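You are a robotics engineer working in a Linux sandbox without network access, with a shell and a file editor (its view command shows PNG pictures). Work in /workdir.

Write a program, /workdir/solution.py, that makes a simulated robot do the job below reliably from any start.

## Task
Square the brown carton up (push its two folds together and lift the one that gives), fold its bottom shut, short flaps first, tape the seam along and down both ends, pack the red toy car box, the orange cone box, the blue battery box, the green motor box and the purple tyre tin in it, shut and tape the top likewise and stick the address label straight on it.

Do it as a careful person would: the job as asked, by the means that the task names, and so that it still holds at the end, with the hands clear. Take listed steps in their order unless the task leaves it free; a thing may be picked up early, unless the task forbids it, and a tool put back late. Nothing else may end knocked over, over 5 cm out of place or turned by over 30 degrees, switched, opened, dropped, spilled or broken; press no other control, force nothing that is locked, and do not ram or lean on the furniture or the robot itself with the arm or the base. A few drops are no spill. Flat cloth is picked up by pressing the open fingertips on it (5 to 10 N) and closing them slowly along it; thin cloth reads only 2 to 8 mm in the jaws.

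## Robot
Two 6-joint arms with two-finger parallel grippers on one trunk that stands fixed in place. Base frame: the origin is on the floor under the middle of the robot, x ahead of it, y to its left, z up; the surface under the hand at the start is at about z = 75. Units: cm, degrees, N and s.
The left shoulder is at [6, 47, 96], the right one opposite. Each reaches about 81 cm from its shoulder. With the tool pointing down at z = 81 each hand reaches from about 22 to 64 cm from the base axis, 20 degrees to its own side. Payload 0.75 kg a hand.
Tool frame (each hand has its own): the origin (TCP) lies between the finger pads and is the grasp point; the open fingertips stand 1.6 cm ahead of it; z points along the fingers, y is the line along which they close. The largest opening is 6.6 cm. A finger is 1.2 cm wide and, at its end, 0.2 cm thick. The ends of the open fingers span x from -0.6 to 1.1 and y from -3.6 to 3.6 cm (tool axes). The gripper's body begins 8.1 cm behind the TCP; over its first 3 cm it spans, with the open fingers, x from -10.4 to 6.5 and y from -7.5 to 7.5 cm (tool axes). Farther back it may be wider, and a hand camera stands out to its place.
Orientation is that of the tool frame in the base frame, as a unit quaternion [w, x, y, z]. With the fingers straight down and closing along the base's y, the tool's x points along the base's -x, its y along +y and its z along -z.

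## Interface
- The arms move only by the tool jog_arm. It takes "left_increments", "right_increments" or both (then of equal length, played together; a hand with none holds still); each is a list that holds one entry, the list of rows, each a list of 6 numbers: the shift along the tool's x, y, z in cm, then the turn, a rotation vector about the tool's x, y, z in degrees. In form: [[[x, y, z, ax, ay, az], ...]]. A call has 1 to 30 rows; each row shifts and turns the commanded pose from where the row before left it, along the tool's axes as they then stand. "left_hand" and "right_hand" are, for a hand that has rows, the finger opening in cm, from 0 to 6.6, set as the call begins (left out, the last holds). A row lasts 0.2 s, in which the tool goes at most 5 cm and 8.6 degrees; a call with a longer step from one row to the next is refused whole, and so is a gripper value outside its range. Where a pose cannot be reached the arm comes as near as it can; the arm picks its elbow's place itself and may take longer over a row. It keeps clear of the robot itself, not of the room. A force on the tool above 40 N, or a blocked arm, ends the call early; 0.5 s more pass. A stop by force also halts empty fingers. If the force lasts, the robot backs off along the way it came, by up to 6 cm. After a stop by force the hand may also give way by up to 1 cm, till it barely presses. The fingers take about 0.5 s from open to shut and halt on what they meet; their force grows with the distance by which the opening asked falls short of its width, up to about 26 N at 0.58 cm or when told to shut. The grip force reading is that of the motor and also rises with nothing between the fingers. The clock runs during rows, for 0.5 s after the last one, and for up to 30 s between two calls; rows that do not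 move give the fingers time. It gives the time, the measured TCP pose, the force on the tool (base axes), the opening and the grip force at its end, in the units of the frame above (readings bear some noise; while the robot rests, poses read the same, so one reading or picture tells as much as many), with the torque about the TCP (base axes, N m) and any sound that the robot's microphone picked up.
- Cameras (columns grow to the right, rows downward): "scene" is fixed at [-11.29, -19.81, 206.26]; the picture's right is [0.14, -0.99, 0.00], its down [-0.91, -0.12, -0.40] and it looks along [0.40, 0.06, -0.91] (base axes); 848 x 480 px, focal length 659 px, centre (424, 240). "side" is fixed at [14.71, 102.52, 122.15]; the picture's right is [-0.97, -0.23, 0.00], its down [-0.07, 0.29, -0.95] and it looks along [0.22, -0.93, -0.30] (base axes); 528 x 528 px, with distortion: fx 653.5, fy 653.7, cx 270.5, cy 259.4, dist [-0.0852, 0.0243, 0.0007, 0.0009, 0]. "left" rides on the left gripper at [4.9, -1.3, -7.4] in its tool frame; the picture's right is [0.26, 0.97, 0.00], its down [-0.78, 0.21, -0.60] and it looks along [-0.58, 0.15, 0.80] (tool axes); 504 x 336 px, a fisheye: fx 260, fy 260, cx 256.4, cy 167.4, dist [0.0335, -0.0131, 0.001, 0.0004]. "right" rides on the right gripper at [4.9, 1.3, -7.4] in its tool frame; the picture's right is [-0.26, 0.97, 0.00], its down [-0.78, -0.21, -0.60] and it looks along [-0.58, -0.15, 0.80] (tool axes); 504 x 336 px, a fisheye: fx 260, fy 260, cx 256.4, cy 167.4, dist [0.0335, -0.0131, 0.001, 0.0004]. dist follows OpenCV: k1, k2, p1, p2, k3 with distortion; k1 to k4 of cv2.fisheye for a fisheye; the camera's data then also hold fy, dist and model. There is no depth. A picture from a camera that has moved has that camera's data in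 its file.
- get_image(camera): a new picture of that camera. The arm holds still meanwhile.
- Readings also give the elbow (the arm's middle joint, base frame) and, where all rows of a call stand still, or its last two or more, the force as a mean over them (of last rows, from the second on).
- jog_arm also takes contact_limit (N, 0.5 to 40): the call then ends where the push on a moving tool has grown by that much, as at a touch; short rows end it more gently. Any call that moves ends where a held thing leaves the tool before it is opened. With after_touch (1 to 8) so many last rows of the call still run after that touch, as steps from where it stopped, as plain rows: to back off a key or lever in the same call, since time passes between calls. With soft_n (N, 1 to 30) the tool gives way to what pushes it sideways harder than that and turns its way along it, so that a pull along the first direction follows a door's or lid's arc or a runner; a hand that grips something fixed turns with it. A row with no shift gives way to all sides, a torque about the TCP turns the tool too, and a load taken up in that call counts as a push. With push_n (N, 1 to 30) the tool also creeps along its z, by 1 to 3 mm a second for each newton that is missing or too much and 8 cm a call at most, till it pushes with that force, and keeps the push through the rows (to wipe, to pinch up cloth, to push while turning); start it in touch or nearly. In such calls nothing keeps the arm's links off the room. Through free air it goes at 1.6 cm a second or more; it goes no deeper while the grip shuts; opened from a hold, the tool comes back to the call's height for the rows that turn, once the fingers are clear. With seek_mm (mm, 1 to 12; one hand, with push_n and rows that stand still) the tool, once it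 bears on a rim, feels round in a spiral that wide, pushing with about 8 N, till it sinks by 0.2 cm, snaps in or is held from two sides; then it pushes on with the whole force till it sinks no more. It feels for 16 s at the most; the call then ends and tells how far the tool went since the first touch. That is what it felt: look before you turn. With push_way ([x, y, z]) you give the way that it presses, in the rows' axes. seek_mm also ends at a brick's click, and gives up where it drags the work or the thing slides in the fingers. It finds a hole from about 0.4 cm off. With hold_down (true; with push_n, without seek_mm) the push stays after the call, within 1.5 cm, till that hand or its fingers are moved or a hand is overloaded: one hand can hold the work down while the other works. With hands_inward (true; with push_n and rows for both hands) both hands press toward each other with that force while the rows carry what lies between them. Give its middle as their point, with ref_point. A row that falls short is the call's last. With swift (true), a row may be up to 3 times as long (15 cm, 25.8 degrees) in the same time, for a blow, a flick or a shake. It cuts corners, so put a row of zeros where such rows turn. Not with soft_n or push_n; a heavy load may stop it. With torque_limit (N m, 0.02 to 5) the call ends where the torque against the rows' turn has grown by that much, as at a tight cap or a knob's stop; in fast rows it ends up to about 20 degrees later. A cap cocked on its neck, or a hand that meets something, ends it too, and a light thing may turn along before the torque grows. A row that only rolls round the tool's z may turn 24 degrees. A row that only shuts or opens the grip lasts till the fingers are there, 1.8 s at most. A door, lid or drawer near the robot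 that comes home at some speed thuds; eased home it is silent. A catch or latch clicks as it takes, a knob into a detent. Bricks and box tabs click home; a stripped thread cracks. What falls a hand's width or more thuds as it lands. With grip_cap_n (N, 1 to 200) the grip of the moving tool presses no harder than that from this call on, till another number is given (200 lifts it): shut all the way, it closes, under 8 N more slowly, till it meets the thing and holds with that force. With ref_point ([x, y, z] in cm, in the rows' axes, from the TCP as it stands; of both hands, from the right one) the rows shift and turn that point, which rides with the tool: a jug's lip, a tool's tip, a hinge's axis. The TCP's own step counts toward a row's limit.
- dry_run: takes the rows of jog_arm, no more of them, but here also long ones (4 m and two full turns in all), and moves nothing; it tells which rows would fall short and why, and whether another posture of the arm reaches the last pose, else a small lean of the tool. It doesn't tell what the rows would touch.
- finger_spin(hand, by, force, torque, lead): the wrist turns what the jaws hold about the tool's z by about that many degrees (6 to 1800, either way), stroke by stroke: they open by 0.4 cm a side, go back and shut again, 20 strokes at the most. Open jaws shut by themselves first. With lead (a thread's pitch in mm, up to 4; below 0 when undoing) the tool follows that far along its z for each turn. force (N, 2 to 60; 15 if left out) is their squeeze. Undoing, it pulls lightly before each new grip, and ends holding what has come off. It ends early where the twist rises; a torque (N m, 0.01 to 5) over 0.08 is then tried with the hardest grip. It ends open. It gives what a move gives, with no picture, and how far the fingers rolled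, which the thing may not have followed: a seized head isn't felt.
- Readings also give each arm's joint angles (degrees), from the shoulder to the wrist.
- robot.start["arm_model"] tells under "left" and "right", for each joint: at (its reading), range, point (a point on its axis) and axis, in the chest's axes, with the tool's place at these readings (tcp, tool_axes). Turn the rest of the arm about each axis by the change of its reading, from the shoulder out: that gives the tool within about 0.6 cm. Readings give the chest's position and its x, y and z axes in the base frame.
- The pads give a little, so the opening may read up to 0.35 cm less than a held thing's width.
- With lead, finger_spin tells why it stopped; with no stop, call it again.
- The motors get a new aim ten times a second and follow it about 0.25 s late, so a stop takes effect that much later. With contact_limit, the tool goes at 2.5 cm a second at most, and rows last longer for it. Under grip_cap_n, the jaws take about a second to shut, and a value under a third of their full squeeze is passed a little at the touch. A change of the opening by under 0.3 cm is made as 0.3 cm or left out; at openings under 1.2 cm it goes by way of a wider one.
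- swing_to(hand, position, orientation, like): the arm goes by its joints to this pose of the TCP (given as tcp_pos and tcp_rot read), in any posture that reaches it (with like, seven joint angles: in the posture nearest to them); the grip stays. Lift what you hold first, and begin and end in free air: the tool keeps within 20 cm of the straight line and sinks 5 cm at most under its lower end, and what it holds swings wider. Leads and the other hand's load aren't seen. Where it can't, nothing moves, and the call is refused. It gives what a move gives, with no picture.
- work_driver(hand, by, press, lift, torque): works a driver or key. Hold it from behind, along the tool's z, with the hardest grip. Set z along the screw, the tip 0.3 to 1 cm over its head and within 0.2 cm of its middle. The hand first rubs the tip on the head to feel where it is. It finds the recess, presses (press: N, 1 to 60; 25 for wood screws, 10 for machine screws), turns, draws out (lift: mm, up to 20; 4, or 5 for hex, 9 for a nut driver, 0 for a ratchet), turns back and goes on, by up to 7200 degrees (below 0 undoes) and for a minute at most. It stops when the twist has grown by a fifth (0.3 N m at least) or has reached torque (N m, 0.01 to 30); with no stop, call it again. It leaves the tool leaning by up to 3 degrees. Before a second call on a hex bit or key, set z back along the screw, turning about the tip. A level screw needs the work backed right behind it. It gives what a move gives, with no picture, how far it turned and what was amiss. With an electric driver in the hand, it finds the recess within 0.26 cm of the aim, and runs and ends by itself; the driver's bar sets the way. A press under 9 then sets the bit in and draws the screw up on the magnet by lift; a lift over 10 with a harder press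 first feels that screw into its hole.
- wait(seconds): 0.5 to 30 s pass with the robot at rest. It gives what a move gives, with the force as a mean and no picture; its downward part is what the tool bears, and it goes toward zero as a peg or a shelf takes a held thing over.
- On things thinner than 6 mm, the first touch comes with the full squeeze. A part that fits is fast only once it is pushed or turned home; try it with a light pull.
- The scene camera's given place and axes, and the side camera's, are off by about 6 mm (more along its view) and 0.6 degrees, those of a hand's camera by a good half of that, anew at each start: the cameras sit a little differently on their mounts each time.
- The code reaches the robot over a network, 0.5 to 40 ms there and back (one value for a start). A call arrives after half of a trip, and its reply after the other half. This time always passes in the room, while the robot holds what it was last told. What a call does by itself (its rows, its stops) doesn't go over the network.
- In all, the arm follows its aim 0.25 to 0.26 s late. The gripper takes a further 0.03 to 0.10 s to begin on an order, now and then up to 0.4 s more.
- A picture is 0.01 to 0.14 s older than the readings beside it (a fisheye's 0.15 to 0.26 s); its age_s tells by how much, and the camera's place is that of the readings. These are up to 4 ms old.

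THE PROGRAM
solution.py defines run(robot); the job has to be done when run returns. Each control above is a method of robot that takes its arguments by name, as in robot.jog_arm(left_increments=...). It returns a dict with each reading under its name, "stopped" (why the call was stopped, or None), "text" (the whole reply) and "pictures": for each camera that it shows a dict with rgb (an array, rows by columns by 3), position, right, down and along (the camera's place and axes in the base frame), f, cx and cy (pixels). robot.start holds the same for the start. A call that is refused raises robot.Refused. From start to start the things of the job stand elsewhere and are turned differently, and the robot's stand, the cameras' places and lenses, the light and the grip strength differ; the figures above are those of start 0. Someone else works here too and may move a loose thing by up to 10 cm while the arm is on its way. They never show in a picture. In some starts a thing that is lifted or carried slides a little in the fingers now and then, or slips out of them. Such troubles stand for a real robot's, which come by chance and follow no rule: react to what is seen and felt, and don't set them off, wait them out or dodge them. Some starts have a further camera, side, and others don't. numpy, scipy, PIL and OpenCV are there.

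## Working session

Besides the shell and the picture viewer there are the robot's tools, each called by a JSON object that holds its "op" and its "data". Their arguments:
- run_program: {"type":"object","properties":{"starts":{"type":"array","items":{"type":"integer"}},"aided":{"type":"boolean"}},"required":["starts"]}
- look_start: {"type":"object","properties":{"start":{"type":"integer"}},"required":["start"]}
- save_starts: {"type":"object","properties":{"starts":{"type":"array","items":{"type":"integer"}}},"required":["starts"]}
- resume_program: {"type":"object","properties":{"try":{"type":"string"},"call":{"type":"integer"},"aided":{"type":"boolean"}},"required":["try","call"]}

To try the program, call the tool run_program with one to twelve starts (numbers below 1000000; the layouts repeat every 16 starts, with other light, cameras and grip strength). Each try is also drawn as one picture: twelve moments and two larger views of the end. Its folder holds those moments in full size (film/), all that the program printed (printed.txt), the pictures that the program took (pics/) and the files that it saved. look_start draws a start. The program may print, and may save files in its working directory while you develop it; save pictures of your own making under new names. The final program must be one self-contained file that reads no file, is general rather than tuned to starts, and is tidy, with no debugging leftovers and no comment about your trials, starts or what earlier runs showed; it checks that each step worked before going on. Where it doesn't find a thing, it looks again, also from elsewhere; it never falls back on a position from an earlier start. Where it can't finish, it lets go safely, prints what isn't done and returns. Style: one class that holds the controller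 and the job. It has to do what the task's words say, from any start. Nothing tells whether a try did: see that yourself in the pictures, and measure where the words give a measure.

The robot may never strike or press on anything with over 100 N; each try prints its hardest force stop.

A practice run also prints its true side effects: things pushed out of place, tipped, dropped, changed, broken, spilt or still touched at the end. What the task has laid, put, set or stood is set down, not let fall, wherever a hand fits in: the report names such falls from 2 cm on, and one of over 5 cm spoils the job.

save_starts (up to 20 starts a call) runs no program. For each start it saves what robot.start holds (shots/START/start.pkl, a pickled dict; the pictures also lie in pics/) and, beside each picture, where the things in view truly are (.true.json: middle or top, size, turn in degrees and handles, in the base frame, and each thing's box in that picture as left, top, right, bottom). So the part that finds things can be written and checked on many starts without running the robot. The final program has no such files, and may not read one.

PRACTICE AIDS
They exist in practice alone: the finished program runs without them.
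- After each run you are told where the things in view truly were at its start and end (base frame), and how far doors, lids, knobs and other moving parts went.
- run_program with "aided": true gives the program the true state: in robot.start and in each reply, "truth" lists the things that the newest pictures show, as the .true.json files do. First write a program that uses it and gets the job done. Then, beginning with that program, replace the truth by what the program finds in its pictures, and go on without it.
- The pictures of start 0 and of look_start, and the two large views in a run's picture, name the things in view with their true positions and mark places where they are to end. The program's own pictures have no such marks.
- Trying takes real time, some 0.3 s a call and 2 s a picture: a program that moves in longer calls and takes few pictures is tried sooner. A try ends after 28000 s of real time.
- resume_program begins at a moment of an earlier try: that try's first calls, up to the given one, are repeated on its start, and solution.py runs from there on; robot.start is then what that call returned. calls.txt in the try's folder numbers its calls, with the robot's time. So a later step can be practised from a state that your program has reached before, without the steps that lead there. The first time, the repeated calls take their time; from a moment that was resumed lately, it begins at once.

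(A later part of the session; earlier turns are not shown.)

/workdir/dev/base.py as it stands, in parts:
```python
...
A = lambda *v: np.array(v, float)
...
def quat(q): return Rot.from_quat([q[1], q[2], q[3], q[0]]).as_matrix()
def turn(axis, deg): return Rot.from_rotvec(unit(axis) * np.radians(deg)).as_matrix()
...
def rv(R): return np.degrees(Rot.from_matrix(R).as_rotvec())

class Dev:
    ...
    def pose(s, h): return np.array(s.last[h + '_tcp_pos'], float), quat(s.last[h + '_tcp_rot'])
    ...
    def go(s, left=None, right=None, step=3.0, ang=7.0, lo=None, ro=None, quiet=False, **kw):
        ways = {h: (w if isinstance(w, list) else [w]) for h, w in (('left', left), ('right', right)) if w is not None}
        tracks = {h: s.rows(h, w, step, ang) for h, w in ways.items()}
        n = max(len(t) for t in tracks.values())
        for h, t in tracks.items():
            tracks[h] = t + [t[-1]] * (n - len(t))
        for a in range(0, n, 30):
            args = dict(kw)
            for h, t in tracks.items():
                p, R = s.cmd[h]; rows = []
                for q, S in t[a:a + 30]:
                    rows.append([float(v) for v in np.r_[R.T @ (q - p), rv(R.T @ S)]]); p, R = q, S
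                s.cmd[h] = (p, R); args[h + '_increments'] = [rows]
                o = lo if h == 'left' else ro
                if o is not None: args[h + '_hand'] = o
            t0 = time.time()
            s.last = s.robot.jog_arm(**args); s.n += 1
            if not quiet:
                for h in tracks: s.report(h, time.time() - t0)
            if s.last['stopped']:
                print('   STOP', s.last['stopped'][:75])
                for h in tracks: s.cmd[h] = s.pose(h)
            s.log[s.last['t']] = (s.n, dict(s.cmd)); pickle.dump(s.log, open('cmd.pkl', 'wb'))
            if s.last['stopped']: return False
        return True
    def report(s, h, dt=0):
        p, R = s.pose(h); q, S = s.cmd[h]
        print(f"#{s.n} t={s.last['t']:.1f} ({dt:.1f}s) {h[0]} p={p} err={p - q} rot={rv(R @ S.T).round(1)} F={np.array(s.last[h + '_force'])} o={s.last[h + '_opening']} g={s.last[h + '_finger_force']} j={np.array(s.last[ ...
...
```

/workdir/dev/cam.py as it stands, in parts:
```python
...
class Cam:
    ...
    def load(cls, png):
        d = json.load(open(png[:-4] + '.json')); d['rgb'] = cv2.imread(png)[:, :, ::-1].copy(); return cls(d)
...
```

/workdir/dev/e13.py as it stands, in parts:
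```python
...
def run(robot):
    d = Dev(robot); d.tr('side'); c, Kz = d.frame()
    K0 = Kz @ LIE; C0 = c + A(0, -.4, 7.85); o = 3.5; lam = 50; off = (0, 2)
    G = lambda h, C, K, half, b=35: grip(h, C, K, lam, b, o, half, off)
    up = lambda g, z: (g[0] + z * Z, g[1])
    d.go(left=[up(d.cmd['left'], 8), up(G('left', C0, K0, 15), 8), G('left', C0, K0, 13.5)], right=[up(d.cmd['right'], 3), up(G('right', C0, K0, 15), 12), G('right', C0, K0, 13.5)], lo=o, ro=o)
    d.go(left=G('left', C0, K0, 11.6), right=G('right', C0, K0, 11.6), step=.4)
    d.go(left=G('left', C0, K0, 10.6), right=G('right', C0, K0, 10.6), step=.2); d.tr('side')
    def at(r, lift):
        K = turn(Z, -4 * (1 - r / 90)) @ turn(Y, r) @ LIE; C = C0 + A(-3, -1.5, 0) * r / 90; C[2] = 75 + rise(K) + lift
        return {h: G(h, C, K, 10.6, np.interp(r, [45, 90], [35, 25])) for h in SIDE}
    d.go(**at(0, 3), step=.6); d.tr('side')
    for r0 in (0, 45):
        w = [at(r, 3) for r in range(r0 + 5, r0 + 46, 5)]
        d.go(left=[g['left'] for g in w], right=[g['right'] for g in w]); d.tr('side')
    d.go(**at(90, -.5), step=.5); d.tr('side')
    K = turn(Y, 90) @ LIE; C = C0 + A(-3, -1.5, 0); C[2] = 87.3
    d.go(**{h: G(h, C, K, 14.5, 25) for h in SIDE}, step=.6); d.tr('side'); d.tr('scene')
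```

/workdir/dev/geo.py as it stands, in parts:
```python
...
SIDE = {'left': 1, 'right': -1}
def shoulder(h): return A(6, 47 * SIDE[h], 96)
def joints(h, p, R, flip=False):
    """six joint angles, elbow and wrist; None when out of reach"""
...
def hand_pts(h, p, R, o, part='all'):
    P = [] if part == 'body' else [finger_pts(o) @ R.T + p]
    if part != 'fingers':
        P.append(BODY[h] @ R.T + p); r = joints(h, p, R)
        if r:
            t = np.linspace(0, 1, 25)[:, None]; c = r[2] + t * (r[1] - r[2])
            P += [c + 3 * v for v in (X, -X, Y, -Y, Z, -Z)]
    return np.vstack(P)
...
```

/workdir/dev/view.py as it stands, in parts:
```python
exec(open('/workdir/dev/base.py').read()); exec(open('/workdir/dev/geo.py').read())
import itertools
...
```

```bash
cd /workdir && python3 - <<'E'
s=open('dev/base.py').read()
s=s.replace("""        n = max(len(t) for t in tracks.values())
""","""        n = max(len(t) for t in tracks.values())
        for h, t in tracks.items():
            m, q = trace(h, t, s.q(h))
            if m < 3: print('   WARN', h, 'slack', round(m), q.round())
""")
s=s.replace("""            s.log[s.last['t']]""","""            elif any(np.linalg.norm(s.cmd[h][0] - s.pose(h)[0]) > 6 for h in tracks):
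                print('   SHORT', s.last['text'][:300]); raise SystemExit
            s.log[s.last['t']]""")
s+='''    def q(s, h): return np.delete(np.array(s.last[h + '_joint angles'], float), 2)
    def swing(s, h, p, R, flip=False):
        q = joints(h, p, R, flip)[0]
        s.last = s.robot.swing_to(hand=h, position=[float(v) for v in p], orientation=[float(v) for v in np.roll(Rot.from_matrix(R).as_quat(), 1)], like=[float(v) for v in np.insert(q, 2, 0)])
        s.n += 1; s.cmd[h] = (p, R); s.report(h); s.save()
    def save(s): s.log[s.last['t']] = (s.n, dict(s.cmd)); pickle.dump(s.log, open('cmd.pkl', 'wb'))
def up(g, z): return (g[0] + z * Z, g[1])
'''
open('dev/base.py','w').write(s)
s=open('dev/geo.py').read()
s+='''def trace(h, poses, q):
    """follows the poses from the joint angles q; gives the least room to a joint limit and the angles there"""
    least, at = 99, q
    for p, R in poses:
        r = [joints(h, p, R, f) for f in (False, True)]
        if r[0] is None: return -99, q
        c = [a[0] + 360 * np.round((q - a[0]) / 360) for a in r]
        q = min(c, key=lambda a: np.abs(a - q).sum())
        m = min(70 - q[1], q[2] - 10, 178 - q[2], 175 - abs(q[3]), 126 - q[4], 105 + q[4], 175 - abs(q[5]))
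        if m < least: least, at = m, q
    return least, at
'''
open('dev/geo.py','w').write(s)
s=open('dev/e13.py').read()
s=s.replace("""    up = lambda g, z: (g[0] + z * Z, g[1])
""","")
s=s.replace("d.go(left=[up(d.cmd['left'], 8), up(G('left', C0, K0, 15), 8), G(","d.go(left=up(d.cmd['left'], 10), quiet=True); d.swing('left', *up(G('left', C0, K0, 17), 12))\n    d.go(left=[up(G('left', C0, K0, 15), 4), G(")
open('dev/e13.py','w').write(s)
E
dev/b turnlib e13
```

```text
(no output)
```

{"op": "resume_program", "data": {"try": "runs/020_start11", "call": 59, "aided": true}}

```text
start 11: the program ran to its end; ended at 97 s after 18 calls; force stops 0; side effects: none; picture: runs/023_start11/film.png
truly, at the start (base frame, cm): brown carton middle [41.1, -3.0, 75.2], turned -92.0 degrees; red toy car box middle [27.7, 29.3, 77.2], turned -90.0 degrees; brown carton inside top [36.6, -2.9, 82.8], turned -92.0 degrees; orange cone box middle [35.1, 29.7, 77.0], turned -90.0 degrees; blue battery box middle [42.0, 26.5, 77.2], turned -90.0 degrees; green motor box middle [36.1, 18.5, 76.9], turned -90.0 degrees; purple tyre tin middle [28.1, 18.1, 77.2], turned -90.0 degrees; address label middle [53.8, 17.8, 82.5], turned -86.0 degrees; grey order tray middle [34.5, 24.5, 75.6], turned -90.0 degrees; brown carton left bottom flap middle [32.7, 0.8, 75.8], turned to 0.0 degrees (shut 90.0, open 0.0); brown carton front bottom flap middle [32.2, -2.7, 75.2], turned to 0.0 degrees (shut 90.0, open 0.0); brown carton left wall middle [41.2, 0.5, 75.8], turned to 2.0 degrees (shut 90.0, open 0.0); label feeder middle [56.4, 18.0, 78.7], turned -86.0 degrees; remote control middle [56.2, 44.0, 76.3], turned -86.0 degrees; brown carton back bottom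 flap middle [31.8, -17.7, 76.1], turned to 0.0 degrees (shut 90.0, open 0.0); brown carton left top flap middle [49.7, 0.2, 75.8], turned to 0.0 degrees (shut 90.0, open 0.0)
truly, at the end (base frame, cm): brown carton middle [42.8, -8.1, 75.2], turned -93.0 degrees; red toy car box middle [27.7, 29.3, 77.2], turned -90.0 degrees; brown carton inside top [38.4, -7.9, 82.9], turned -93.0 degrees; orange cone box middle [35.1, 29.8, 77.0], turned -90.0 degrees; blue battery box middle [42.0, 26.6, 77.2], turned -90.0 degrees; green motor box middle [36.1, 18.6, 76.9], turned -90.0 degrees; purple tyre tin middle [28.2, 18.1, 77.2], turned -90.0 degrees; address label middle [53.8, 17.8, 82.5], turned -86.0 degrees; brown carton left wall middle [43.4, 2.6, 82.9], turned to 86.3 degrees (shut 90.0, open 0.0); brown carton right wall middle [42.2, -19.7, 82.9], turned to 86.3 degrees (shut 90.0, open 0.0); brown carton right bottom flap middle [33.7, -19.3, 82.9], turned to -0.0 degrees (shut 90.0, open 0.0); brown carton left bottom flap middle [36.6, -0.3, 82.8], turned to 58.7 degrees (shut 90.0, open 0.0); brown carton left top flap middle [51.9, 2.2, 82.8], turned to 0.0 degrees (shut 90.0, open 0.0); brown carton right top flap middle [50.7, -20.2, 82.8], turned to -0.0 degrees (shut 90.0, open 0.0); brown carton back wall middle [42.9, -9.0, 90.6], turned to 93.7 degrees (shut 90.0, open 0.0); red tape gun middle [42.2, -40.5, 77.9], turned 8.0 degrees
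truly, parts that move: brown carton left bottom flap turns from 90 (shut) to 0 (open) degrees: 0 at the start, 0 to 59.2 on the way, 58.7 at the end; brown carton front bottom flap turns from 90 (shut) to 0 (open) degrees: 0 at the start, 0 to 0 on the way, 0 at the end; brown carton left wall turns from 90 (shut) to 0 (open) degrees: 2 at the start, 2 to 86.7 on the way, 86.3 at the end; brown carton back bottom flap turns from 90 (shut) to 0 (open) degrees: 0 at the start, -0.4 to 0 on the way, -0.4 at the end; brown carton left top flap turns from 90 (shut) to 0 (open) degrees: 0 at the start, 0 to 0 on the way, 0 at the end; brown carton back wall turns from 90 (shut) to 0 (open) degrees: 93.3 at the start, 93.3 to 95.1 on the way, 93.7 at the end; brown carton right wall turns from 90 (shut) to 0 (open) degrees: 86.7 at the start, 84.9 to 86.7 on the way, 86.3 at the end; brown carton right bottom flap turns from 90 (shut) to 0 (open) degrees: -0 at the start, -0 to -0 on the way, -0 at the end
 g=0.0 j=[ 40  34   0 113 140  39 -33] 
#64 t=84.6 (1.1s) r p=[ 40.5  -22.06  85.61] err=[-0.42 -0.23  0.3 ] rot=[-0.3  0.2 -0.2] F=[-4.7 -2.6  3. ] o=3.51 g=0.1 j=[ 21  22   0 140 136  54 -42] 
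#65 t=86.2 (2.2s) l p=[42.65  4.49 84.6 ] err=[-0.07  0.58 -0.71] rot=[0.8 0.7 0.3] F=[-4.   8.2  3.5] o=3.48 g=0.0 j=[ 41  35   0 111 142  38 -33] 
#65 t=86.2 (2.2s) r p=[ 40.78 -21.31  85.49] err=[-0.21 -0.48  0.18] rot=[-0.3  0.5 -1. ] F=[-4.9 -6.9  2.6] o=3.48 g=0.0 j=[ 22  22   0 138 139  53 -42] 
   carton ([42.4, -7.5, 75.2], -95.0, 0) bb=-0.4 lb=59.2 lw=86.7 rw=86.7
#67 t=87.7 (2.1s) l p=[42.55  4.59 85.48] err=[-0.17  0.68 -2.83] rot=[2.1 2.1 0.2] F=[ 2.5  0.9 -5.9] o=3.48 g=0.0 j=[ 42  33   0 111 138  35 -29] 
#67 t=87.7 (2.1s) r p=[ 40.76 -21.25  87.37] err=[-0.23 -0.42 -0.94] rot=[-0.9  1.6 -0.7] F=[ 1.7 -1.5 -5.8] o=3.48 g=0.0 j=[ 22  18   0 138 135  48 -37] 
   carton ([42.4, -7.5, 75.3], -95.0, 1) bb=-0.4 lb=59.1 lw=86.7 rw=86.7
#69 t=90.0 (2.9s) l p=[42.31  3.23 93.83] err=[-0.37  0.14 -0.86] rot=[0.8 0.6 0. ] F=[-5.5  4.2  0.1] o=3.51 g=0.1 j=[37 27  0 92 67 44 78] 
#69 t=90.0 (2.9s) r p=[ 41.25 -21.69  94.85] err=[-0.57 -0.    0.16] rot=[-0.4 -0.  -0.2] F=[-7.2 -0.5  0.1] o=3.51 g=0.1 j=[ 15  10   0 118  70  55  60] 
   carton ([42.7, -8.1, 75.2], -93.0, 0) bb=-0.4 lb=59.1 lw=86.4 rw=86.4
#71 t=92.4 (1.8s) l p=[41.95  2.58 91.75] err=[0.26 0.17 0.66] rot=[-0.5 -1.   0.4] F=[-5.7  7.5  9.9] o=3.42 g=0.0 j=[ 32  40   0  84  83  66 102] 
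#71 t=92.4 (1.8s) r p=[ 41.31 -22.47  91.25] err=[-0.38 -0.06  0.16] rot=[-0.5 -0.3  0.1] F=[-8.  -1.7  1.8] o=3.51 g=0.1 j=[  9  30   0 105  71  82  88] 
   carton ([42.7, -8.2, 75.3], -93.0, 1) bb=-0.4 lb=59.1 lw=85.5 rw=85.5
#73 t=94.8 (3.2s) l p=[42.32  2.38 91.47] err=[ 0.63 -0.03  3.88] rot=[-3.5 -2.3  0.6] F=[-12.3  16.9  27.6] o=3.15 g=0.0 j=[32 42  0 84 86 67 97] 
#73 t=94.8 (3.2s) r p=[ 41.72 -22.65  90.53] err=[ 0.03 -0.24  2.94] rot=[ 1.9 -1.1 -0.1] F=[-15.3 -13.3  29.8] o=3.87 g=11.4 j=[  8  32   0 105  72  82  84] 
   carton ([42.7, -8.2, 75.3], -93.0, 2) bb=-0.4 lb=58.8 lw=84.9 rw=84.9
#75 t=96.8 (2.1s) l p=[41.6   6.22 87.6 ] err=[-0.09 -0.09 -0.04] rot=[-0.  -0.  -0.3] F=[ 1.  -0.2  2.1] o=3.51 g=0.0 j=[29 42  0 90 83 69 94] 
#75 t=96.8 (2.1s) r p=[ 41.71 -26.17  87.89] err=[0.02 0.14 0.25] rot=[-0.4  0.1  0.1] F=[3.3 0.8 0.9] o=3.51 g=0.1 j=[  4  34   0 105  68  83  82] 
   carton ([42.8, -8.1, 75.2], -93.0, 1) lb=58.7 lw=86.3 rw=86.3
   carton ([42.8, -8.1, 75.2], -93.0, 1) lb=58.7 lw=86.3 rw=86.3
```

```bash
cd /workdir && head -12 runs/023*/printed.txt | cut -c1-200; dev/m 3 520 side/1:7
```

```text
   carton ([42.4, -8.1, 75.2], -94.0, 0) bb=-0.4 lb=59.2 lw=86.7 rw=86.7
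#62 t=78.6 (0.0s) l p=[42.78 10.34 96.78] err=[-0.39  0.05 -0.53] rot=[ 0.5  0.7 -0.2] F=[-3.9  3.   0.5] o=0.0 g=26.1 j=[ 34  13   0 118 114  33  -7] 
#63 t=83.1 (3.0s) l p=[42.7   7.19 84.6 ] err=[-0.22  0.39 -0.71] rot=[ 0.9  0.9 -0.1] F=[-3.5  2.9  3.1] o=3.51 g=0.0 j=[ 38  33   0 115 139  41 -33] 
#63 t=83.1 (3.0s) r p=[ 40.46 -23.91  85.67] err=[-0.33 -0.19  0.36] rot=[-0.6  0.3 -0.3] F=[-4.7 -2.4  4.2] o=3.51 g=0.0 j=[ 17  21   0 141 133  55 -42] 
#64 t=84.6 (1.1s) l p=[42.52  5.29 84.72] err=[-0.27  0.39 -0.59] rot=[ 0.7  0.8 -0.3] F=[-4.2  4.1  2.8] o=3.51 g=0.0 j=[ 40  34   0 113 140  39 -33] 
#64 t=84.6 (1.1s) r p=[ 40.5  -22.06  85.61] err=[-0.42 -0.23  0.3 ] rot=[-0.3  0.2 -0.2] F=[-4.7 -2.6  3. ] o=3.51 g=0.1 j=[ 21  22   0 140 136  54 -42] 
#65 t=86.2 (2.2s) l p=[42.65  4.49 84.6 ] err=[-0.07  0.58 -0.71] rot=[0.8 0.7 0.3] F=[-4.   8.2  3.5] o=3.48 g=0.0 j=[ 41  35   0 111 142  38 -33] 
#65 t=86.2 (2.2s) r p=[ 40.78 -21.31  85.49] err=[-0.21 -0.48  0.18] rot=[-0.3  0.5 -1. ] F=[-4.9 -6.9  2.6] o=3.48 g=0.0 j=[ 22  22   0 138 139  53 -42] 
   carton ([42.4, -7.5, 75.2], -95.0, 0) bb=-0.4 lb=59.2 lw=86.7 rw=86.7
#67 t=87.7 (2.1s) l p=[42.55  4.59 85.48] err=[-0.17  0.68 -2.83] rot=[2.1 2.1 0.2] F=[ 2.5  0.9 -5.9] o=3.48 g=0.0 j=[ 42  33   0 111 138  35 -29] 
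#67 t=87.7 (2.1s) r p=[ 40.76 -21.25  87.37] err=[-0.23 -0.42 -0.94] rot=[-0.9  1.6 -0.7] F=[ 1.7 -1.5 -5.8] o=3.48 g=0.0 j=[ 22  18   0 138 135  48 -37] 
   carton ([42.4, -7.5, 75.3], -95.0, 1) bb=-0.4 lb=59.1 lw=86.7 rw=86.7
/workdir/runs/023_start11 6 (1040, 1560, 3)
```

View /workdir/v/a.png

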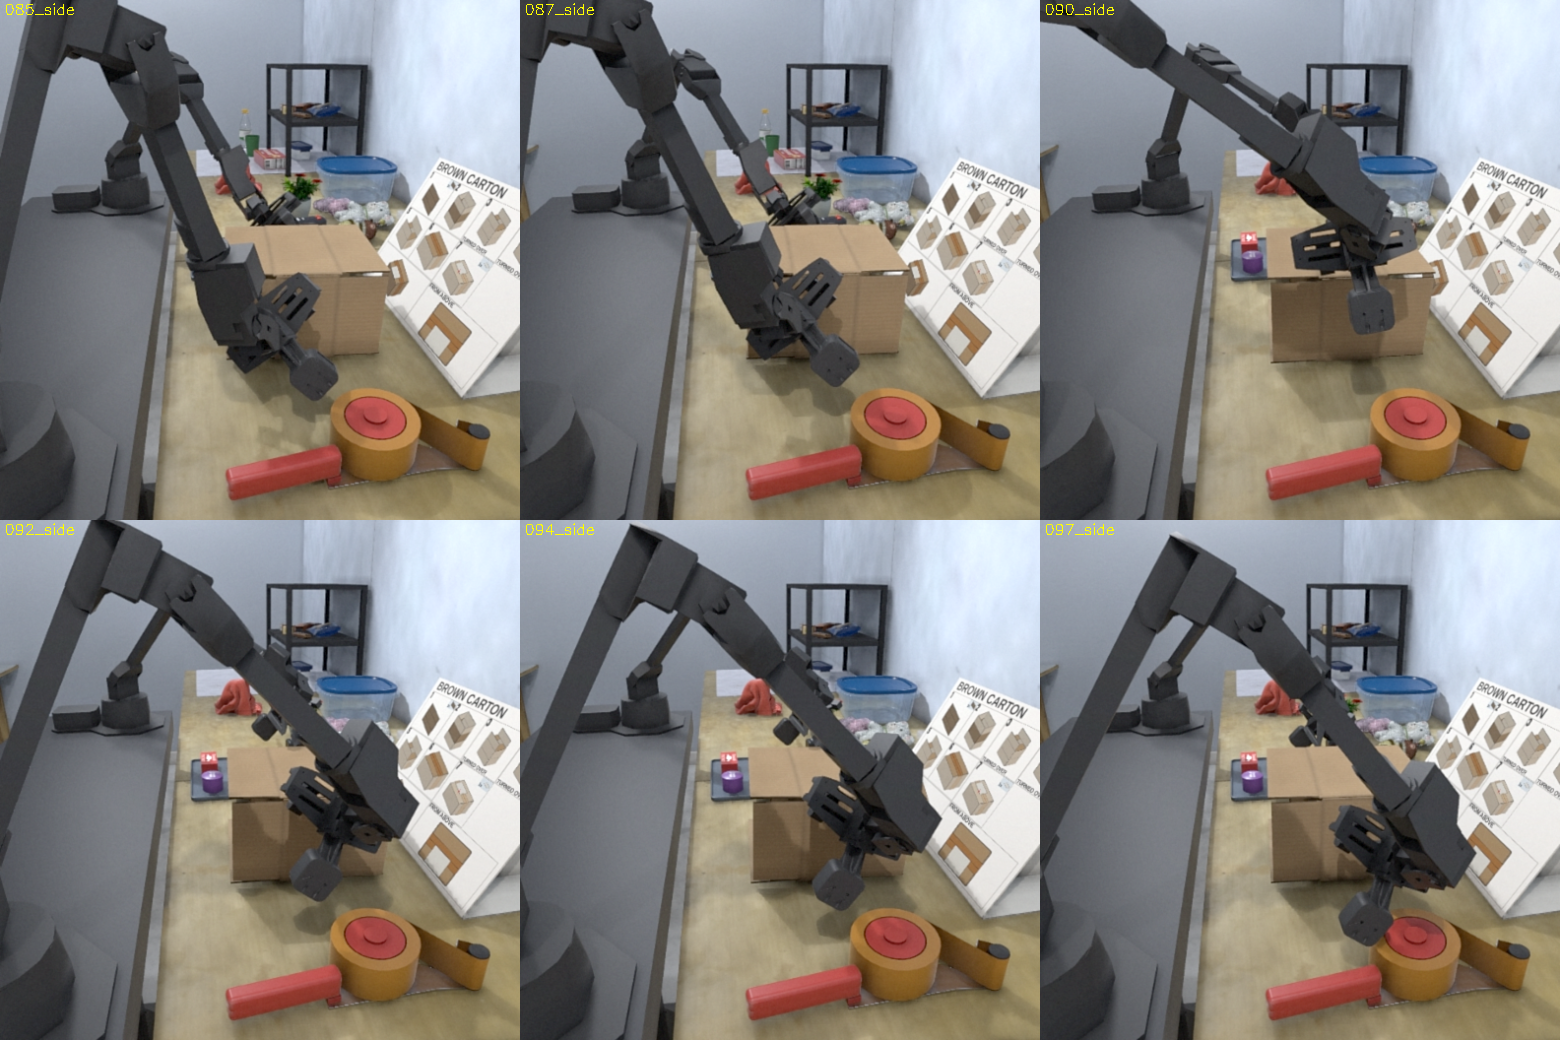

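```bash
cd /workdir && cat >> dev/geo.py <<'E'
def forward(h, q):
    """TCP, tool axes, and each joint's point and axis"""
    m = -SIDE[h]; az = np.radians(m * q[0]); e = A(np.cos(az), np.sin(az), 0); j = A(-e[1], e[0], 0); s = shoulder(h)
    a = np.radians(q[1] + 11.2); el = s + 30.59 * (e * np.sin(a) + Z * np.cos(a)); a = np.radians(q[1] + q[2]); f = e * np.sin(a) + Z * np.cos(a); w = el + 30 * f
    k = turn(f, m * q[3]) @ j; z = turn(k, q[4]) @ f; y = turn(z, m * q[5]) @ k
    return w + 20 * z, np.column_stack([np.cross(y, z), y, z]), np.array([s, s, el, w, w, w]), np.array([m * Z, j, j, m * f, k, m * z])
def jac(h, q):
    p, R, P, U = forward(h, q); return np.vstack([np.cross(U, p - P).T, U.T])
E
cat > /tmp/t.py <<'E'
exec(open('/workdir/dev/view.py').read())
rng=np.random.default_rng(0)
for h in SIDE:
    for i in range(3):
        q=A(40,20,90,0,60,0)+rng.uniform(-1,1,6)*A(20,20,20,120,30,120)
        p,R,_,_=forward(h,q); print((joints(h,p,R)[0]-q).round(2))
E
python3 /tmp/t.py
cat > dev/e14.py <<'E'
def run(robot):
    d = Dev(robot); rng = np.random.default_rng(1); data = []
    def ok(h, q):
        p, R, _, _ = forward(h, q); P = hand_pts(h, p, R, 6.6)
        return P[:, 2].min() > 88 and P[:, 0].max() < 57 and (P[:, 1] * SIDE[h]).min() > 4 and p[0] > 25 and abs(p[1]) < 50 and 20 < q[4] < 115 and q[1] < 60 and 30 < q[2] < 150 and abs(q[3]) < 150 and abs(q[5]) < 150
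    cur = {h: d.q(h) for h in SIDE}
    def step(new):
        ways = {}
        n = int(max(3, max((np.abs(new[h] - cur[h]) / A(3, 3, 3, 5, 5, 5)).max() for h in SIDE)))
        for h in SIDE: ways[h] = [forward(h, cur[h] + (new[h] - cur[h]) * i / n)[:2] for i in range(1, n + 1)]
        d.go(**ways, step=4.9, ang=8.5, quiet=True); cur.update(new)
        data.append(({h: new[h].copy() for h in SIDE}, {k: v for k, v in d.last.items() if k != 'pictures'}))
    step({h: A(25, 0, 95, 0, 70, 20) for h in SIDE})
    for i in range(110):
        big = i % 5 == 0; new = {}
        for h in SIDE:
            while True:
                q = cur[h] + rng.uniform(-1, 1, 6) * (A(20, 30, 30, 80, 40, 80) if big else A(3, 3, 3, 6, 6, 6))
                if all(ok(h, cur[h] + (q - cur[h]) * t) for t in (.3, .6, 1)): break
            new[h] = q
        step(new)
        if i % 20 == 3:
            for k in range(2): step(new)
        pickle.dump(data, open('id.pkl', 'wb'))
E
dev/b e14
```

```text
[-0.  0. -0.  0. -0. -0.]
[-0. -0.  0.  0.  0. -0.]
[ 0.  0.  0. -0.  0.  0.]
[-0. -0.  0.  0. -0.  0.]
[0. 0. 0. 0. 0. 0.]
[ 0.  0. -0.  0.  0.  0.]
```

{"op": "run_program", "data": {"starts": [11]}}

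```text
start 11: the program ran to its end; ended at 196 s after 123 calls; force stops 0; side effects: none; picture: runs/024_start11/film.png
truly, at the start (base frame, cm): brown carton middle [41.1, -3.0, 75.2], turned -92.0 degrees; red toy car box middle [27.7, 29.3, 77.2], turned -90.0 degrees; brown carton inside top [36.6, -2.9, 82.8], turned -92.0 degrees; orange cone box middle [35.1, 29.7, 77.0], turned -90.0 degrees; blue battery box middle [42.0, 26.5, 77.2], turned -90.0 degrees; green motor box middle [36.1, 18.5, 76.9], turned -90.0 degrees; purple tyre tin middle [28.1, 18.1, 77.2], turned -90.0 degrees; address label middle [53.8, 17.8, 82.5], turned -86.0 degrees; grey order tray middle [34.5, 24.5, 75.6], turned -90.0 degrees; brown carton left bottom flap middle [32.7, 0.8, 75.8], turned to 0.0 degrees (shut 90.0, open 0.0); brown carton front bottom flap middle [32.2, -2.7, 75.2], turned to 0.0 degrees (shut 90.0, open 0.0); brown carton left wall middle [41.2, 0.5, 75.8], turned to 2.0 degrees (shut 90.0, open 0.0); label feeder middle [56.4, 18.0, 78.7], turned -86.0 degrees; remote control middle [56.2, 44.0, 76.3], turned -86.0 degrees; brown carton back bottom flap middle [31.8, -17.7, 76.1], turned to 0.0 degrees (shut 90.0, open 0.0); brown carton left top flap middle [49.7, 0.2, 75.8], turned to 0.0 degrees (shut 90.0, open 0.0)
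truly, at the end (base frame, cm): brown carton middle [41.1, -3.0, 75.2], turned -92.0 degrees; red toy car box middle [27.7, 29.3, 77.2], turned -90.0 degrees; brown carton inside top [36.6, -2.9, 82.8], turned -92.0 degrees; orange cone box middle [35.1, 29.7, 77.0], turned -90.0 degrees; blue battery box middle [42.0, 26.5, 77.2], turned -90.0 degrees; green motor box middle [36.1, 18.5, 76.9], turned -90.0 degrees; purple tyre tin middle [28.1, 18.1, 77.2], turned -90.0 degrees; address label middle [53.8, 17.8, 82.5], turned -86.0 degrees; brown carton left bottom flap middle [32.7, 0.8, 75.8], turned to 0.0 degrees (shut 90.0, open 0.0); grey order tray middle [34.5, 24.5, 75.6], turned -90.0 degrees; brown carton back wall middle [40.6, -18.0, 76.1], turned to 178.0 degrees (shut 90.0, open 0.0); brown carton back bottom flap middle [31.8, -17.7, 76.1], turned to 0.0 degrees (shut 90.0, open 0.0); brown carton front bottom flap middle [32.2, -2.7, 75.2], turned to 0.0 degrees (shut 90.0, open 0.0); brown carton left wall middle [41.2, 0.5, 75.8], turned to 2.0 degrees (shut 90.0, open 0.0); brown carton right wall middle [40.5, -21.5, 75.4], turned to 2.0 degrees (shut 90.0, open 0.0); brown carton right bottom flap middle [32.0, -21.2, 75.4], turned to -0.0 degrees (shut 90.0, open 0.0)
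truly, parts that move: brown carton left bottom flap turns from 90 (shut) to 0 (open) degrees: 0 at the start, 0 to 0 on the way, 0 at the end; brown carton front bottom flap turns from 90 (shut) to 0 (open) degrees: 0 at the start, 0 to 0 on the way, 0 at the end; brown carton left wall turns from 90 (shut) to 0 (open) degrees: 2 at the start, 2 to 2 on the way, 2 at the end; brown carton back bottom flap turns from 90 (shut) to 0 (open) degrees: 0 at the start, 0 to 0 on the way, 0 at the end; brown carton left top flap turns from 90 (shut) to 0 (open) degrees: 0 at the start, 0 to 0 on the way, 0 at the end; brown carton right wall turns from 90 (shut) to 0 (open) degrees: 2 at the start, 2 to 2 on the way, 2 at the end; brown carton right top flap turns from 90 (shut) to 0 (open) degrees: -0 at the start, -0 to -0 on the way, -0 at the end; brown carton back wall turns from 90 (shut) to 0 (open) degrees: 178 at the start, 178 to 178 on the way, 178 at the end
```

```bash
cd /workdir && cat > /tmp/t.py <<'E'
exec(open('/workdir/dev/view.py').read())
D=pickle.load(open('runs/024_start11/id.pkl','rb'))
im=np.full((4*260,6*260,3),255,'uint8')
for hi,h in enumerate(SIDE):
    Qc=np.array([a[h] for a,b in D]); Q=np.array([np.delete(b[h+'_joint angles'],2) for a,b in D])
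    W=np.array([np.r_[b[h+'_force'],np.array(b[h+'_torque'])*100] for a,b in D])
    T=np.array([jac(h,q).T@w/100 for q,w in zip(Q,W)])
    E=Q-Qc; dQ=np.diff(Qc,axis=0,prepend=Qc[:1])
    fk=np.array([forward(h,q)[0]-b[h+'_tcp_pos'] for q,(a,b) in zip(Q,D)]); print('fk',fk.mean(0),fk.std(0))
    for j in range(6):
        for r,(x,xs) in enumerate(((np.clip(dQ[:,j],-6,6),20),(T[:,j]/np.abs(T[:,j]).max(),120))):
            o=np.array([j*260+130,(hi*2+r)*260+130]); cv2.line(im,(o[0]-120,o[1]),(o[0]+120,o[1]),(200,200,200)); cv2.line(im,(o[0],o[1]-120),(o[0],o[1]+120),(200,200,200))
            for k in (-1,1): cv2.line(im,(o[0]-120,o[1]+k*60),(o[0]+120,o[1]+k*60),(230,230,200))
            for a,b in zip(x,E[:,j]): cv2.circle(im,(int(o[0]+a*xs),int(o[1]-b*60)),2,(200,0,0),-1)
        c=np.polyfit(T[:,j],E[:,j],1); m=np.abs(dQ[:,j])>2
        print(h,j,'E vs T',c,'res',(E[:,j]-np.polyval(c,T[:,j])).std().round(2),'Tmax',np.abs(T[:,j]).max().round(2),'E+',E[m&(dQ[:,j]>0),j].mean().round(2),E[m&(dQ[:,j]>0),j].std().round(2),'E-',E[m&(dQ[:,j]<0),j].mean().round(2),E[m&(dQ[:,j]<0),j].std().round(2),'T+',T[m&(dQ[:,j]>0),j].mean().round(2),T[m&(dQ[:,j]>0),j].std().round(2),'T-',T[m&(dQ[:,j]<0),j].mean().round(2),T[m&(dQ[:,j]<0),j].std().round(2))
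cv2.imwrite('v/a.png',im)
E
python3 /tmp/t.py
```

```text
fk [-0.    0.   -0.01] [0.02 0.03 0.03]
left 0 E vs T [ 0.17 -0.6 ] res 0.71 Tmax 1.63 E+ -0.74 0.79 E- -0.44 0.7 T+ -0.05 0.53 T- 0.09 0.52
left 1 E vs T [ 0.65 -0.22] res 0.65 Tmax 2.28 E+ -0.93 0.3 E- 0.89 0.45 T+ -0.33 0.6 T- 0.94 0.8
left 2 E vs T [0.26 0.13] res 0.35 Tmax 2.46 E+ -0.31 0.31 E- 0.57 0.35 T+ -1.21 0.58 T- 1.46 0.49
left 3 E vs T [-0.16  0.46] res 0.96 Tmax 0.72 E+ 0.31 1.0 E- 0.79 0.79 T+ 0.04 0.35 T- 0.04 0.24
left 4 E vs T [0.07 0.47] res 0.58 Tmax 2.13 E+ 0.05 0.35 E- 0.75 0.52 T+ -0.3 0.89 T- -0.03 0.98
left 5 E vs T [ 3.41 -0.33] res 0.92 Tmax 0.12 E+ -0.52 1.08 E- -0.21 0.85 T+ -0.03 0.03 T- 0.01 0.03
fk [-0.    0.01 -0.01] [0.02 0.02 0.03]
right 0 E vs T [-0.1  -1.49] res 1.45 Tmax 1.36 E+ -1.31 0.99 E- -1.83 2.21 T+ -0.12 0.4 T- 0.13 0.44
right 1 E vs T [ 0.46 -0.3 ] res 0.64 Tmax 2.29 E+ -0.99 0.36 E- 0.47 0.46 T+ -0.34 0.88 T- 0.77 0.78
right 2 E vs T [0.26 0.59] res 0.3 Tmax 3.06 E+ -0.01 0.24 E- 1.14 0.24 T+ -1.47 0.54 T- 1.92 0.63
right 3 E vs T [-0.03  1.89] res 1.3 Tmax 0.79 E+ 1.55 1.37 E- 1.96 0.77 T+ -0.12 0.37 T- 0.05 0.34
right 4 E vs T [0.22 0.26] res 0.94 Tmax 2.08 E+ 0.08 0.81 E- 0.44 0.98 T+ -0.08 1.03 T- 0.07 0.92
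right 5 E vs T [-2.39 -0.67] res 0.77 Tmax 0.09 E+ -0.99 0.63 E- -0.29 0.85 T+ -0.02 0.02 T- 0.01 0.04
```

View /workdir/v/a.png

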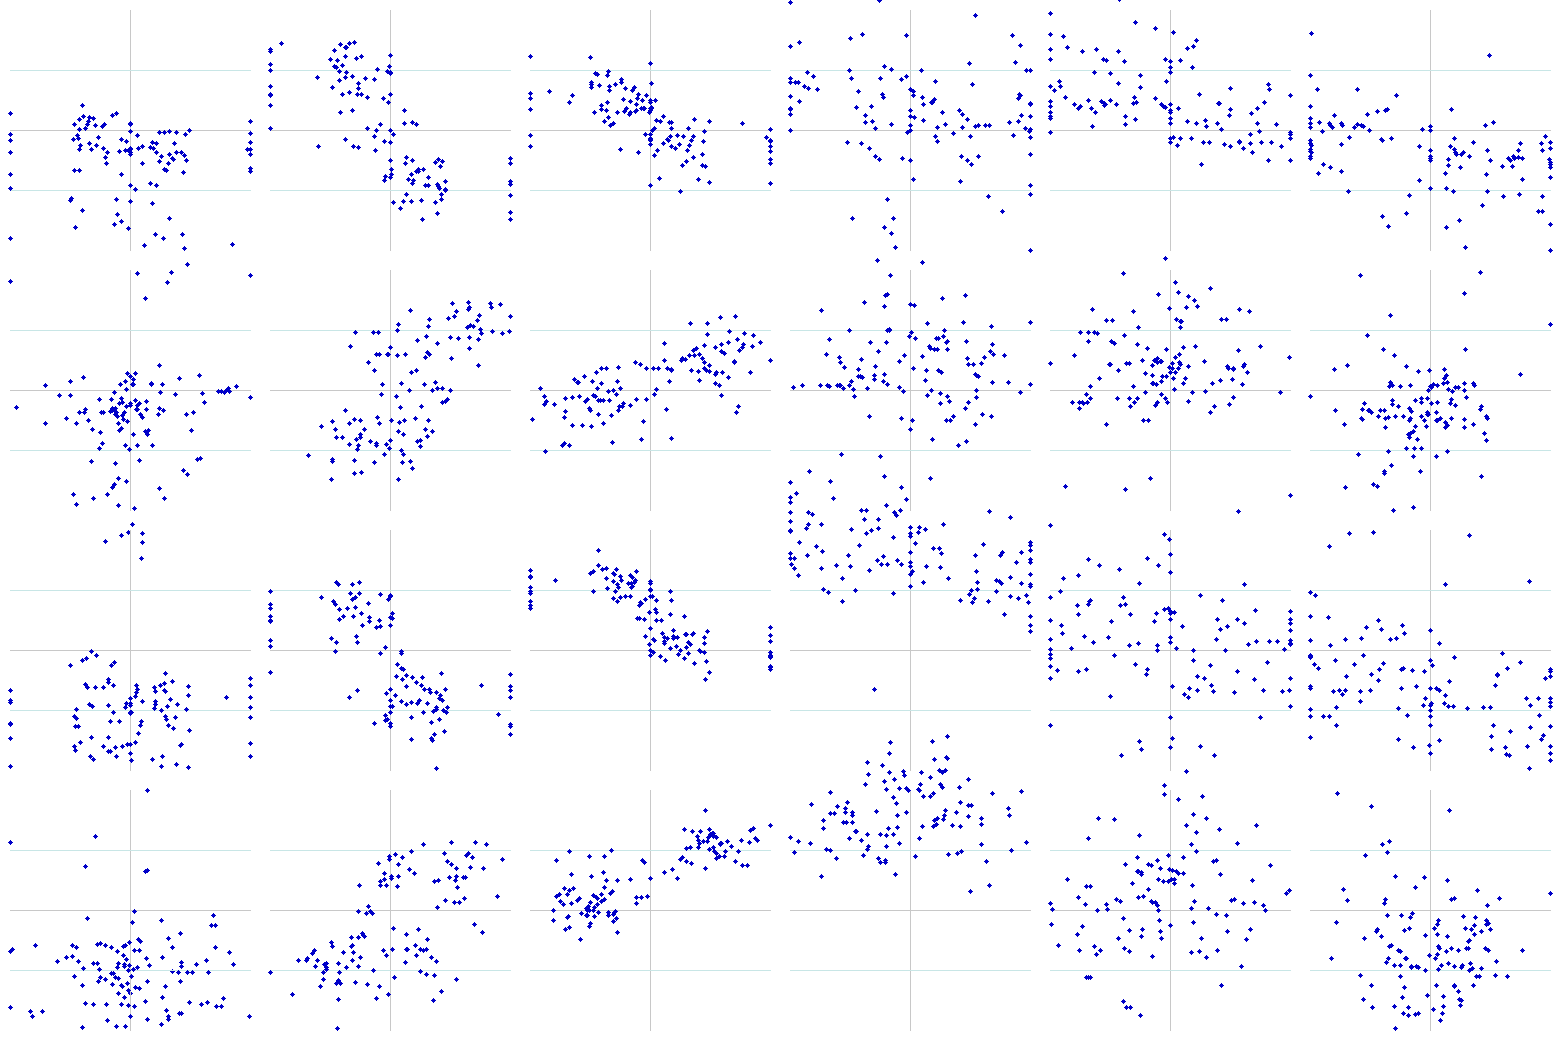

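```bash
cd /workdir && cat > /tmp/t.py <<'E'
exec(open('/workdir/dev/view.py').read())
from scipy.optimize import least_squares
D=pickle.load(open('runs/024_start11/id.pkl','rb'))
for hi,h in enumerate(SIDE):
    Qc=np.array([a[h] for a,b in D]); Q=np.array([np.delete(b[h+'_joint angles'],2) for a,b in D])
    for i in list(range(0,24))+list(range(24,len(D),10)):
        if h=='right':
            p,R,_,_=forward(h,Qc[i]); b=D[i][1]
            print(i,Qc[i].round(),(Qc[i]-Qc[i-1]).round(1),(Q[i]-Qc[i]).round(1),(b[h+'_tcp_pos']-p).round(1),rv(quat(b[h+'_tcp_rot'])@R.T).round(1), b[h+'_force'])
print(D[5][1]['text'])
E
python3 /tmp/t.py
```

```text
0 [25.  0. 95.  0. 70. 20.] [ -7.3  16.8 -21.7 -82.5  37.4  10.6] [-0.8  0.9  0.   1.4  0.2 -1.1] [ 0.1 -0.1 -0.7] [0.5 1.5 0.1] [7.6, 4.1, 2.0]
1 [ 13. -14. 110. -35.  69.  97.] [-11.9 -14.3  15.  -35.1  -1.2  76.9] [-0.8  0.6 -0.3  2.1 -0.4 -1.7] [ 0.1  0.1 -0.4] [1.4 1.1 0.4] [7.3, 1.7, 1.8]
2 [ 13. -17. 111. -32.  70. 102.] [ 0.1 -2.3  0.7  3.3  1.4  5. ] [-1.   0.6  0.1  1.3 -0.7 -0.9] [ 0.1 -0.2 -0.5] [ 0.9  0.7 -0. ] [7.2, 1.5, 2.3]
3 [ 14. -18. 113. -32.  70. 105.] [ 0.6 -1.4  2.   0.1  0.1  3. ] [-1.2  0.6  0.1  1.3 -0.6 -1. ] [ 0.1 -0.2 -0.5] [ 0.8  0.9 -0.2] [6.5, 1.4, 2.8]
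4 [ 12. -21. 115. -27.  75. 105.] [-1.9 -2.5  2.1  4.3  4.5 -0.3] [-0.9  0.5  0.3  1.2 -1.1 -0.9] [ 0.3 -0.  -0.5] [0.9 0.4 0.3] [6.2, 1.1, 2.0]
5 [ 12. -21. 115. -27.  75. 105.] [0. 0. 0. 0. 0. 0.] [-1.   0.4  0.4  1.3 -1.1 -0.9] [ 0.2 -0.1 -0.5] [1.  0.4 0.2] [5.8, 1.5, 1.8]
6 [ 12. -21. 115. -27.  75. 105.] [0. 0. 0. 0. 0. 0.] [-1.   0.4  0.4  1.3 -1.1 -0.9] [ 0.2 -0.1 -0.5] [1.  0.4 0.2] [6.1, 1.2, 2.3]
7 [ 10. -20. 117. -22.  71. 104.] [-1.7  0.8  1.8  5.6 -4.2 -0.2] [-0.6 -0.4  0.   1.1 -0.3 -0.8] [-0.  -0.   0.1] [ 1.  -0.3  0. ] [2.3, 1.6, 3.0]
8 [ -6. -12. 110.  14.  83.  93.] [-15.8   8.   -7.2  36.   12.3 -11. ] [-0.9 -0.4  0.8  1.3  0.2 -1.1] [-0.3  0.  -0.1] [1.2 0.1 0. ] [-5.9, 1.6, -3.0]
9 [ -3. -13. 108.   9.  80.  97.] [ 3.  -1.5 -1.5 -5.1 -2.9  3.2] [-1.3  1.1  0.9  1.6  0.5 -1.3] [-0.3 -0.2 -1. ] [ 1.6  2.1 -0.2] [1.2, -0.1, -3.0]
10 [ -2. -11. 109.   8.  79.  95.] [ 0.5  2.   1.4 -1.6 -0.6 -1.6] [-1.3 -0.7  0.2  1.5 -0.  -1. ] [-0.1 -0.1  0.4] [ 1.4 -0.7 -0.6] [1.5, -0.2, 3.7]
11 [  1. -10. 111.  11.  81. 100.] [2.8 1.6 1.7 3.1 1.2 5. ] [-1.  -0.5 -0.1  0.8 -0.2 -1.3] [ 0.2 -0.3  0.3] [ 0.9 -1.  -0.1] [0.4, -1.1, 2.2]
12 [  1.  -8. 110.  14.  81.  96.] [ 0.   1.7 -1.2  3.2  0.3 -4.2] [-0.9 -0.7  0.9  0.9  0.  -0.7] [-0.4 -0.2 -0.1] [ 0.8  0.2 -0.4] [-4.0, 0.2, -2.9]
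13 [ 11. -11.  93.  79.  42.  64.] [  9.9  -3.4 -17.4  64.8 -38.7 -31.4] [-1.   0.9  1.   0.6  0.9  0.2] [ 0.7 -0.4 -1.4] [ 0.2  2.3 -0.2] [-0.1, -0.7, -3.6]
14 [ 10. -10.  90.  78.  41.  64.] [-0.8  1.6 -2.8 -0.6 -1.5 -0.3] [-1.  -0.6  1.   1.5  1.1 -0.4] [-0.3 -0.5 -0.1] [1.  0.6 0.3] [-5.8, -1.0, -5.6]
15 [12. -8. 90. 75. 44. 61.] [ 2.2  1.4  0.6 -2.5  3.4 -3. ] [-1.3 -0.9  0.3  1.7  0.5 -0.7] [-0.2 -0.8  0.8] [ 1.4 -0.6 -0.5] [0.1, 0.6, 2.3]
16 [  9. -10.  91.  76.  40.  67.] [-2.8 -1.9  1.   0.8 -4.1  5.4] [-1.1  1.1  0.   1.4  1.5 -0.8] [ 0.6 -0.4 -0.7] [0.5 1.  0.4] [7.4, 1.6, 4.2]
17 [  7. -12.  90.  77.  39.  72.] [-2.7 -2.  -1.8  0.4 -0.6  5.5] [-1.3  0.9  1.3  2.   1.4 -1.1] [ 0.7 -0.5 -1.5] [0.6 2.  0.4] [-0.2, -0.6, -3.5]
18 [ -2. -36. 104. 101.  48.  -3.] [ -8.5 -24.1  14.5  24.1   8.5 -74.6] [-3.2  0.5 -0.1  1.7  2.6  1. ] [ 0.3 -1.   0.1] [1.2 0.5 0.1] [4.6, 0.5, 5.0]
19 [ -4. -37. 104. 105.  46.  -8.] [-1.7 -0.5 -0.2  4.6 -2.2 -5.7] [-3.1  0.5  0.2  1.6  2.7  0.9] [ 0.3 -0.9 -0.1] [1.1 0.5 0.3] [3.8, 0.2, 2.1]
20 [ -6. -37. 103. 110.  45. -13.] [-2.2 -0.7 -1.   4.5 -1.  -5. ] [-3.6  0.4  0.9  1.1  2.9  1.7] [ 0.5 -1.1 -0.6] [1.2 1.4 0.2] [0.3, 1.1, -4.8]
21 [ -5. -37. 100. 114.  48.  -8.] [ 0.8  0.7 -2.8  3.7  3.4  5. ] [-3.7 -0.3  1.3  1.8  2.3  1.1] [ 0.2 -1.2 -0.4] [ 1.3  0.6 -0.5] [-0.5, 2.1, -4.0]
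22 [ -4. -34.  99. 117.  43. -12.] [ 0.9  2.7 -0.9  3.1 -5.2 -4. ] [-3.7 -1.   1.1  1.   2.7  1.9] [-0.5 -1.1 -0.1] [0.9 0.1 0. ] [-3.2, -0.4, -5.7]
23 [-13. -30. 117.  79.  26.  40.] [ -9.1   4.6  18.3 -37.2 -17.3  51.9] [-1.9 -0.6  0.4  2.5  2.1 -1.3] [-0.5 -0.5  0.3] [ 1.2 -0.6  0.2] [0.5, -0.8, 2.5]
24 [-15. -31. 117.  80.  25.  40.] [-1.8 -1.5 -0.   0.3 -0.3  0.5] [-1.8  0.9  0.6  1.8  1.9 -0.7] [ 0.3 -0.7 -0.9] [1.5 1.2 0.2] [2.9, 0.8, -0.8]
34 [-12.  -7. 121.  95.  63.  -8.] [ 2.4 -0.5 -1.4 -5.8 -2.5  3.4] [-0.9 -0.1  1.2  1.4  1.3 -0.4] [-0.3 -0.4 -0.1] [ 1.7  0.4 -0.2] [-5.7, 0.3, -1.3]
44 [  6.  -9. 131. -44.  21.  21.] [ 1.8  2.3  2.9 -1.6 -3.  -4.7] [-0.4 -0.7  0.3  2.  -0.8 -1.3] [-0.1  0.1  0.3] [ 1.3 -0.6 -0.1] [0.7, 1.6, 2.1]
54 [ 24.  -3. 101.   9.  76.  18.] [ 0.6 -1.7  1.2 -4.4  2.1  1.9] [-0.9  0.9  0.2  1.4 -0.6 -1. ] [ 0.3  0.  -0.6] [ 1.1  0.7 -0.2] [8.5, 2.2, 0.3]
64 [ 38. -14.  84. -77.  95. 117.] [ 1.2  0.3 -0.2 -0.4  2.2 -3.2] [-1.  -0.8  0.8  1.4 -0.7  0.4] [-0.1 -0.5 -0.4] [ 1.1  0.3 -0. ] [-1.6, -2.2, -3.3]
74 [ 42. -10.  71. -12. 109.  61.] [  7.6  25.6  -0.6  32.4  29.4 -62.8] [-1.1 -1.3  0.5  1.1 -0.5 -0.1] [-0.2 -0.5  0.4] [ 1.3 -0.4 -0.4] [-1.8, -2.5, -2.4]
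84 [ 23.  -3.  65.  19.  70. -10.] [ -6.6   8.8   1.   79.5 -19.5   8.2] [-1.2 -1.4  1.   1.5 -0.1 -0.8] [-0.4 -0.7  0.5] [ 1.  -0.4  0. ] [1.2, 0.6, 5.5]
94 [11.  3. 53. 44. 47. 20.] [0. 0. 0. 0. 0. 0.] [-1.6 -0.9  1.   1.9  0.1 -0.6] [-0.3 -1.   0.4] [ 1.1 -0.1 -0.3] [-0.7, -1.4, 2.3]
104 [23. -2. 50. 43. 31. 25.] [ 2.9 -0.2  1.9 -0.2  3.9 -4.8] [-2.  -0.7 -0.1  2.5  0.1 -0.7] [-0.2 -1.4  0.8] [ 1.4 -0.4 -0.5] [1.8, -0.1, 5.3]
114 [ 31. -10.  93.  28.  28.  18.] [-0.2  2.6  2.8 -5.1 -4.6 -5.3] [-0.9 -0.8 -0.5  2.3  1.2 -1.1] [-0.3 -0.5  1. ] [1.4 0.2 0.2] [0.3, -0.3, 4.0]
t: 12.5
left_tcp_pos: [46.52, 41.69, 119.39]
left_tcp_rot: [0.388, 0.045, 0.767, 0.508]
left_force: [-0.3, -1.4, 3.3]
left_mean force: [-0.37, -0.86, 2.58]
left_torque: [0.06, -0.01, 0.14]
left_opening: 6.6
left_finger_force: 0.1
left_joint angles: [36.1, -2.8, 0.0, 98.9, -80.0, 84.4, 39.1]
left_elbow: [9.6, 44.4, 126.3]
right_tcp_pos: [36.27, -49.76, 105.86]
right_tcp_rot: [0.238, 0.673, 0.699, -0.041]
right_force: [5.8, 1.5, 1.8]
right_mean force: [6.3, 1.63, 1.6]
right_torque: [-0.03, -0.14, 0.04]
right_opening: 6.6
right_finger_force: 0.1
right_joint angles: [10.9, -20.1, 0.0, 115.3, -26.1, 73.7, 103.7]
right_elbow: [1.4, -47.91, 126.21]
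left joints allow a turn about the tool's z of: [210.0, -130.0]
right joints allow a turn about the tool's z of: [70.0, -270.0]
chest position: [0.0, 0.0, 95.99]
chest axes: [[1.0, 0.0, 0.0], [0.0, 1.0, 0.0], [0.0, 0.0, 1.0]]
```

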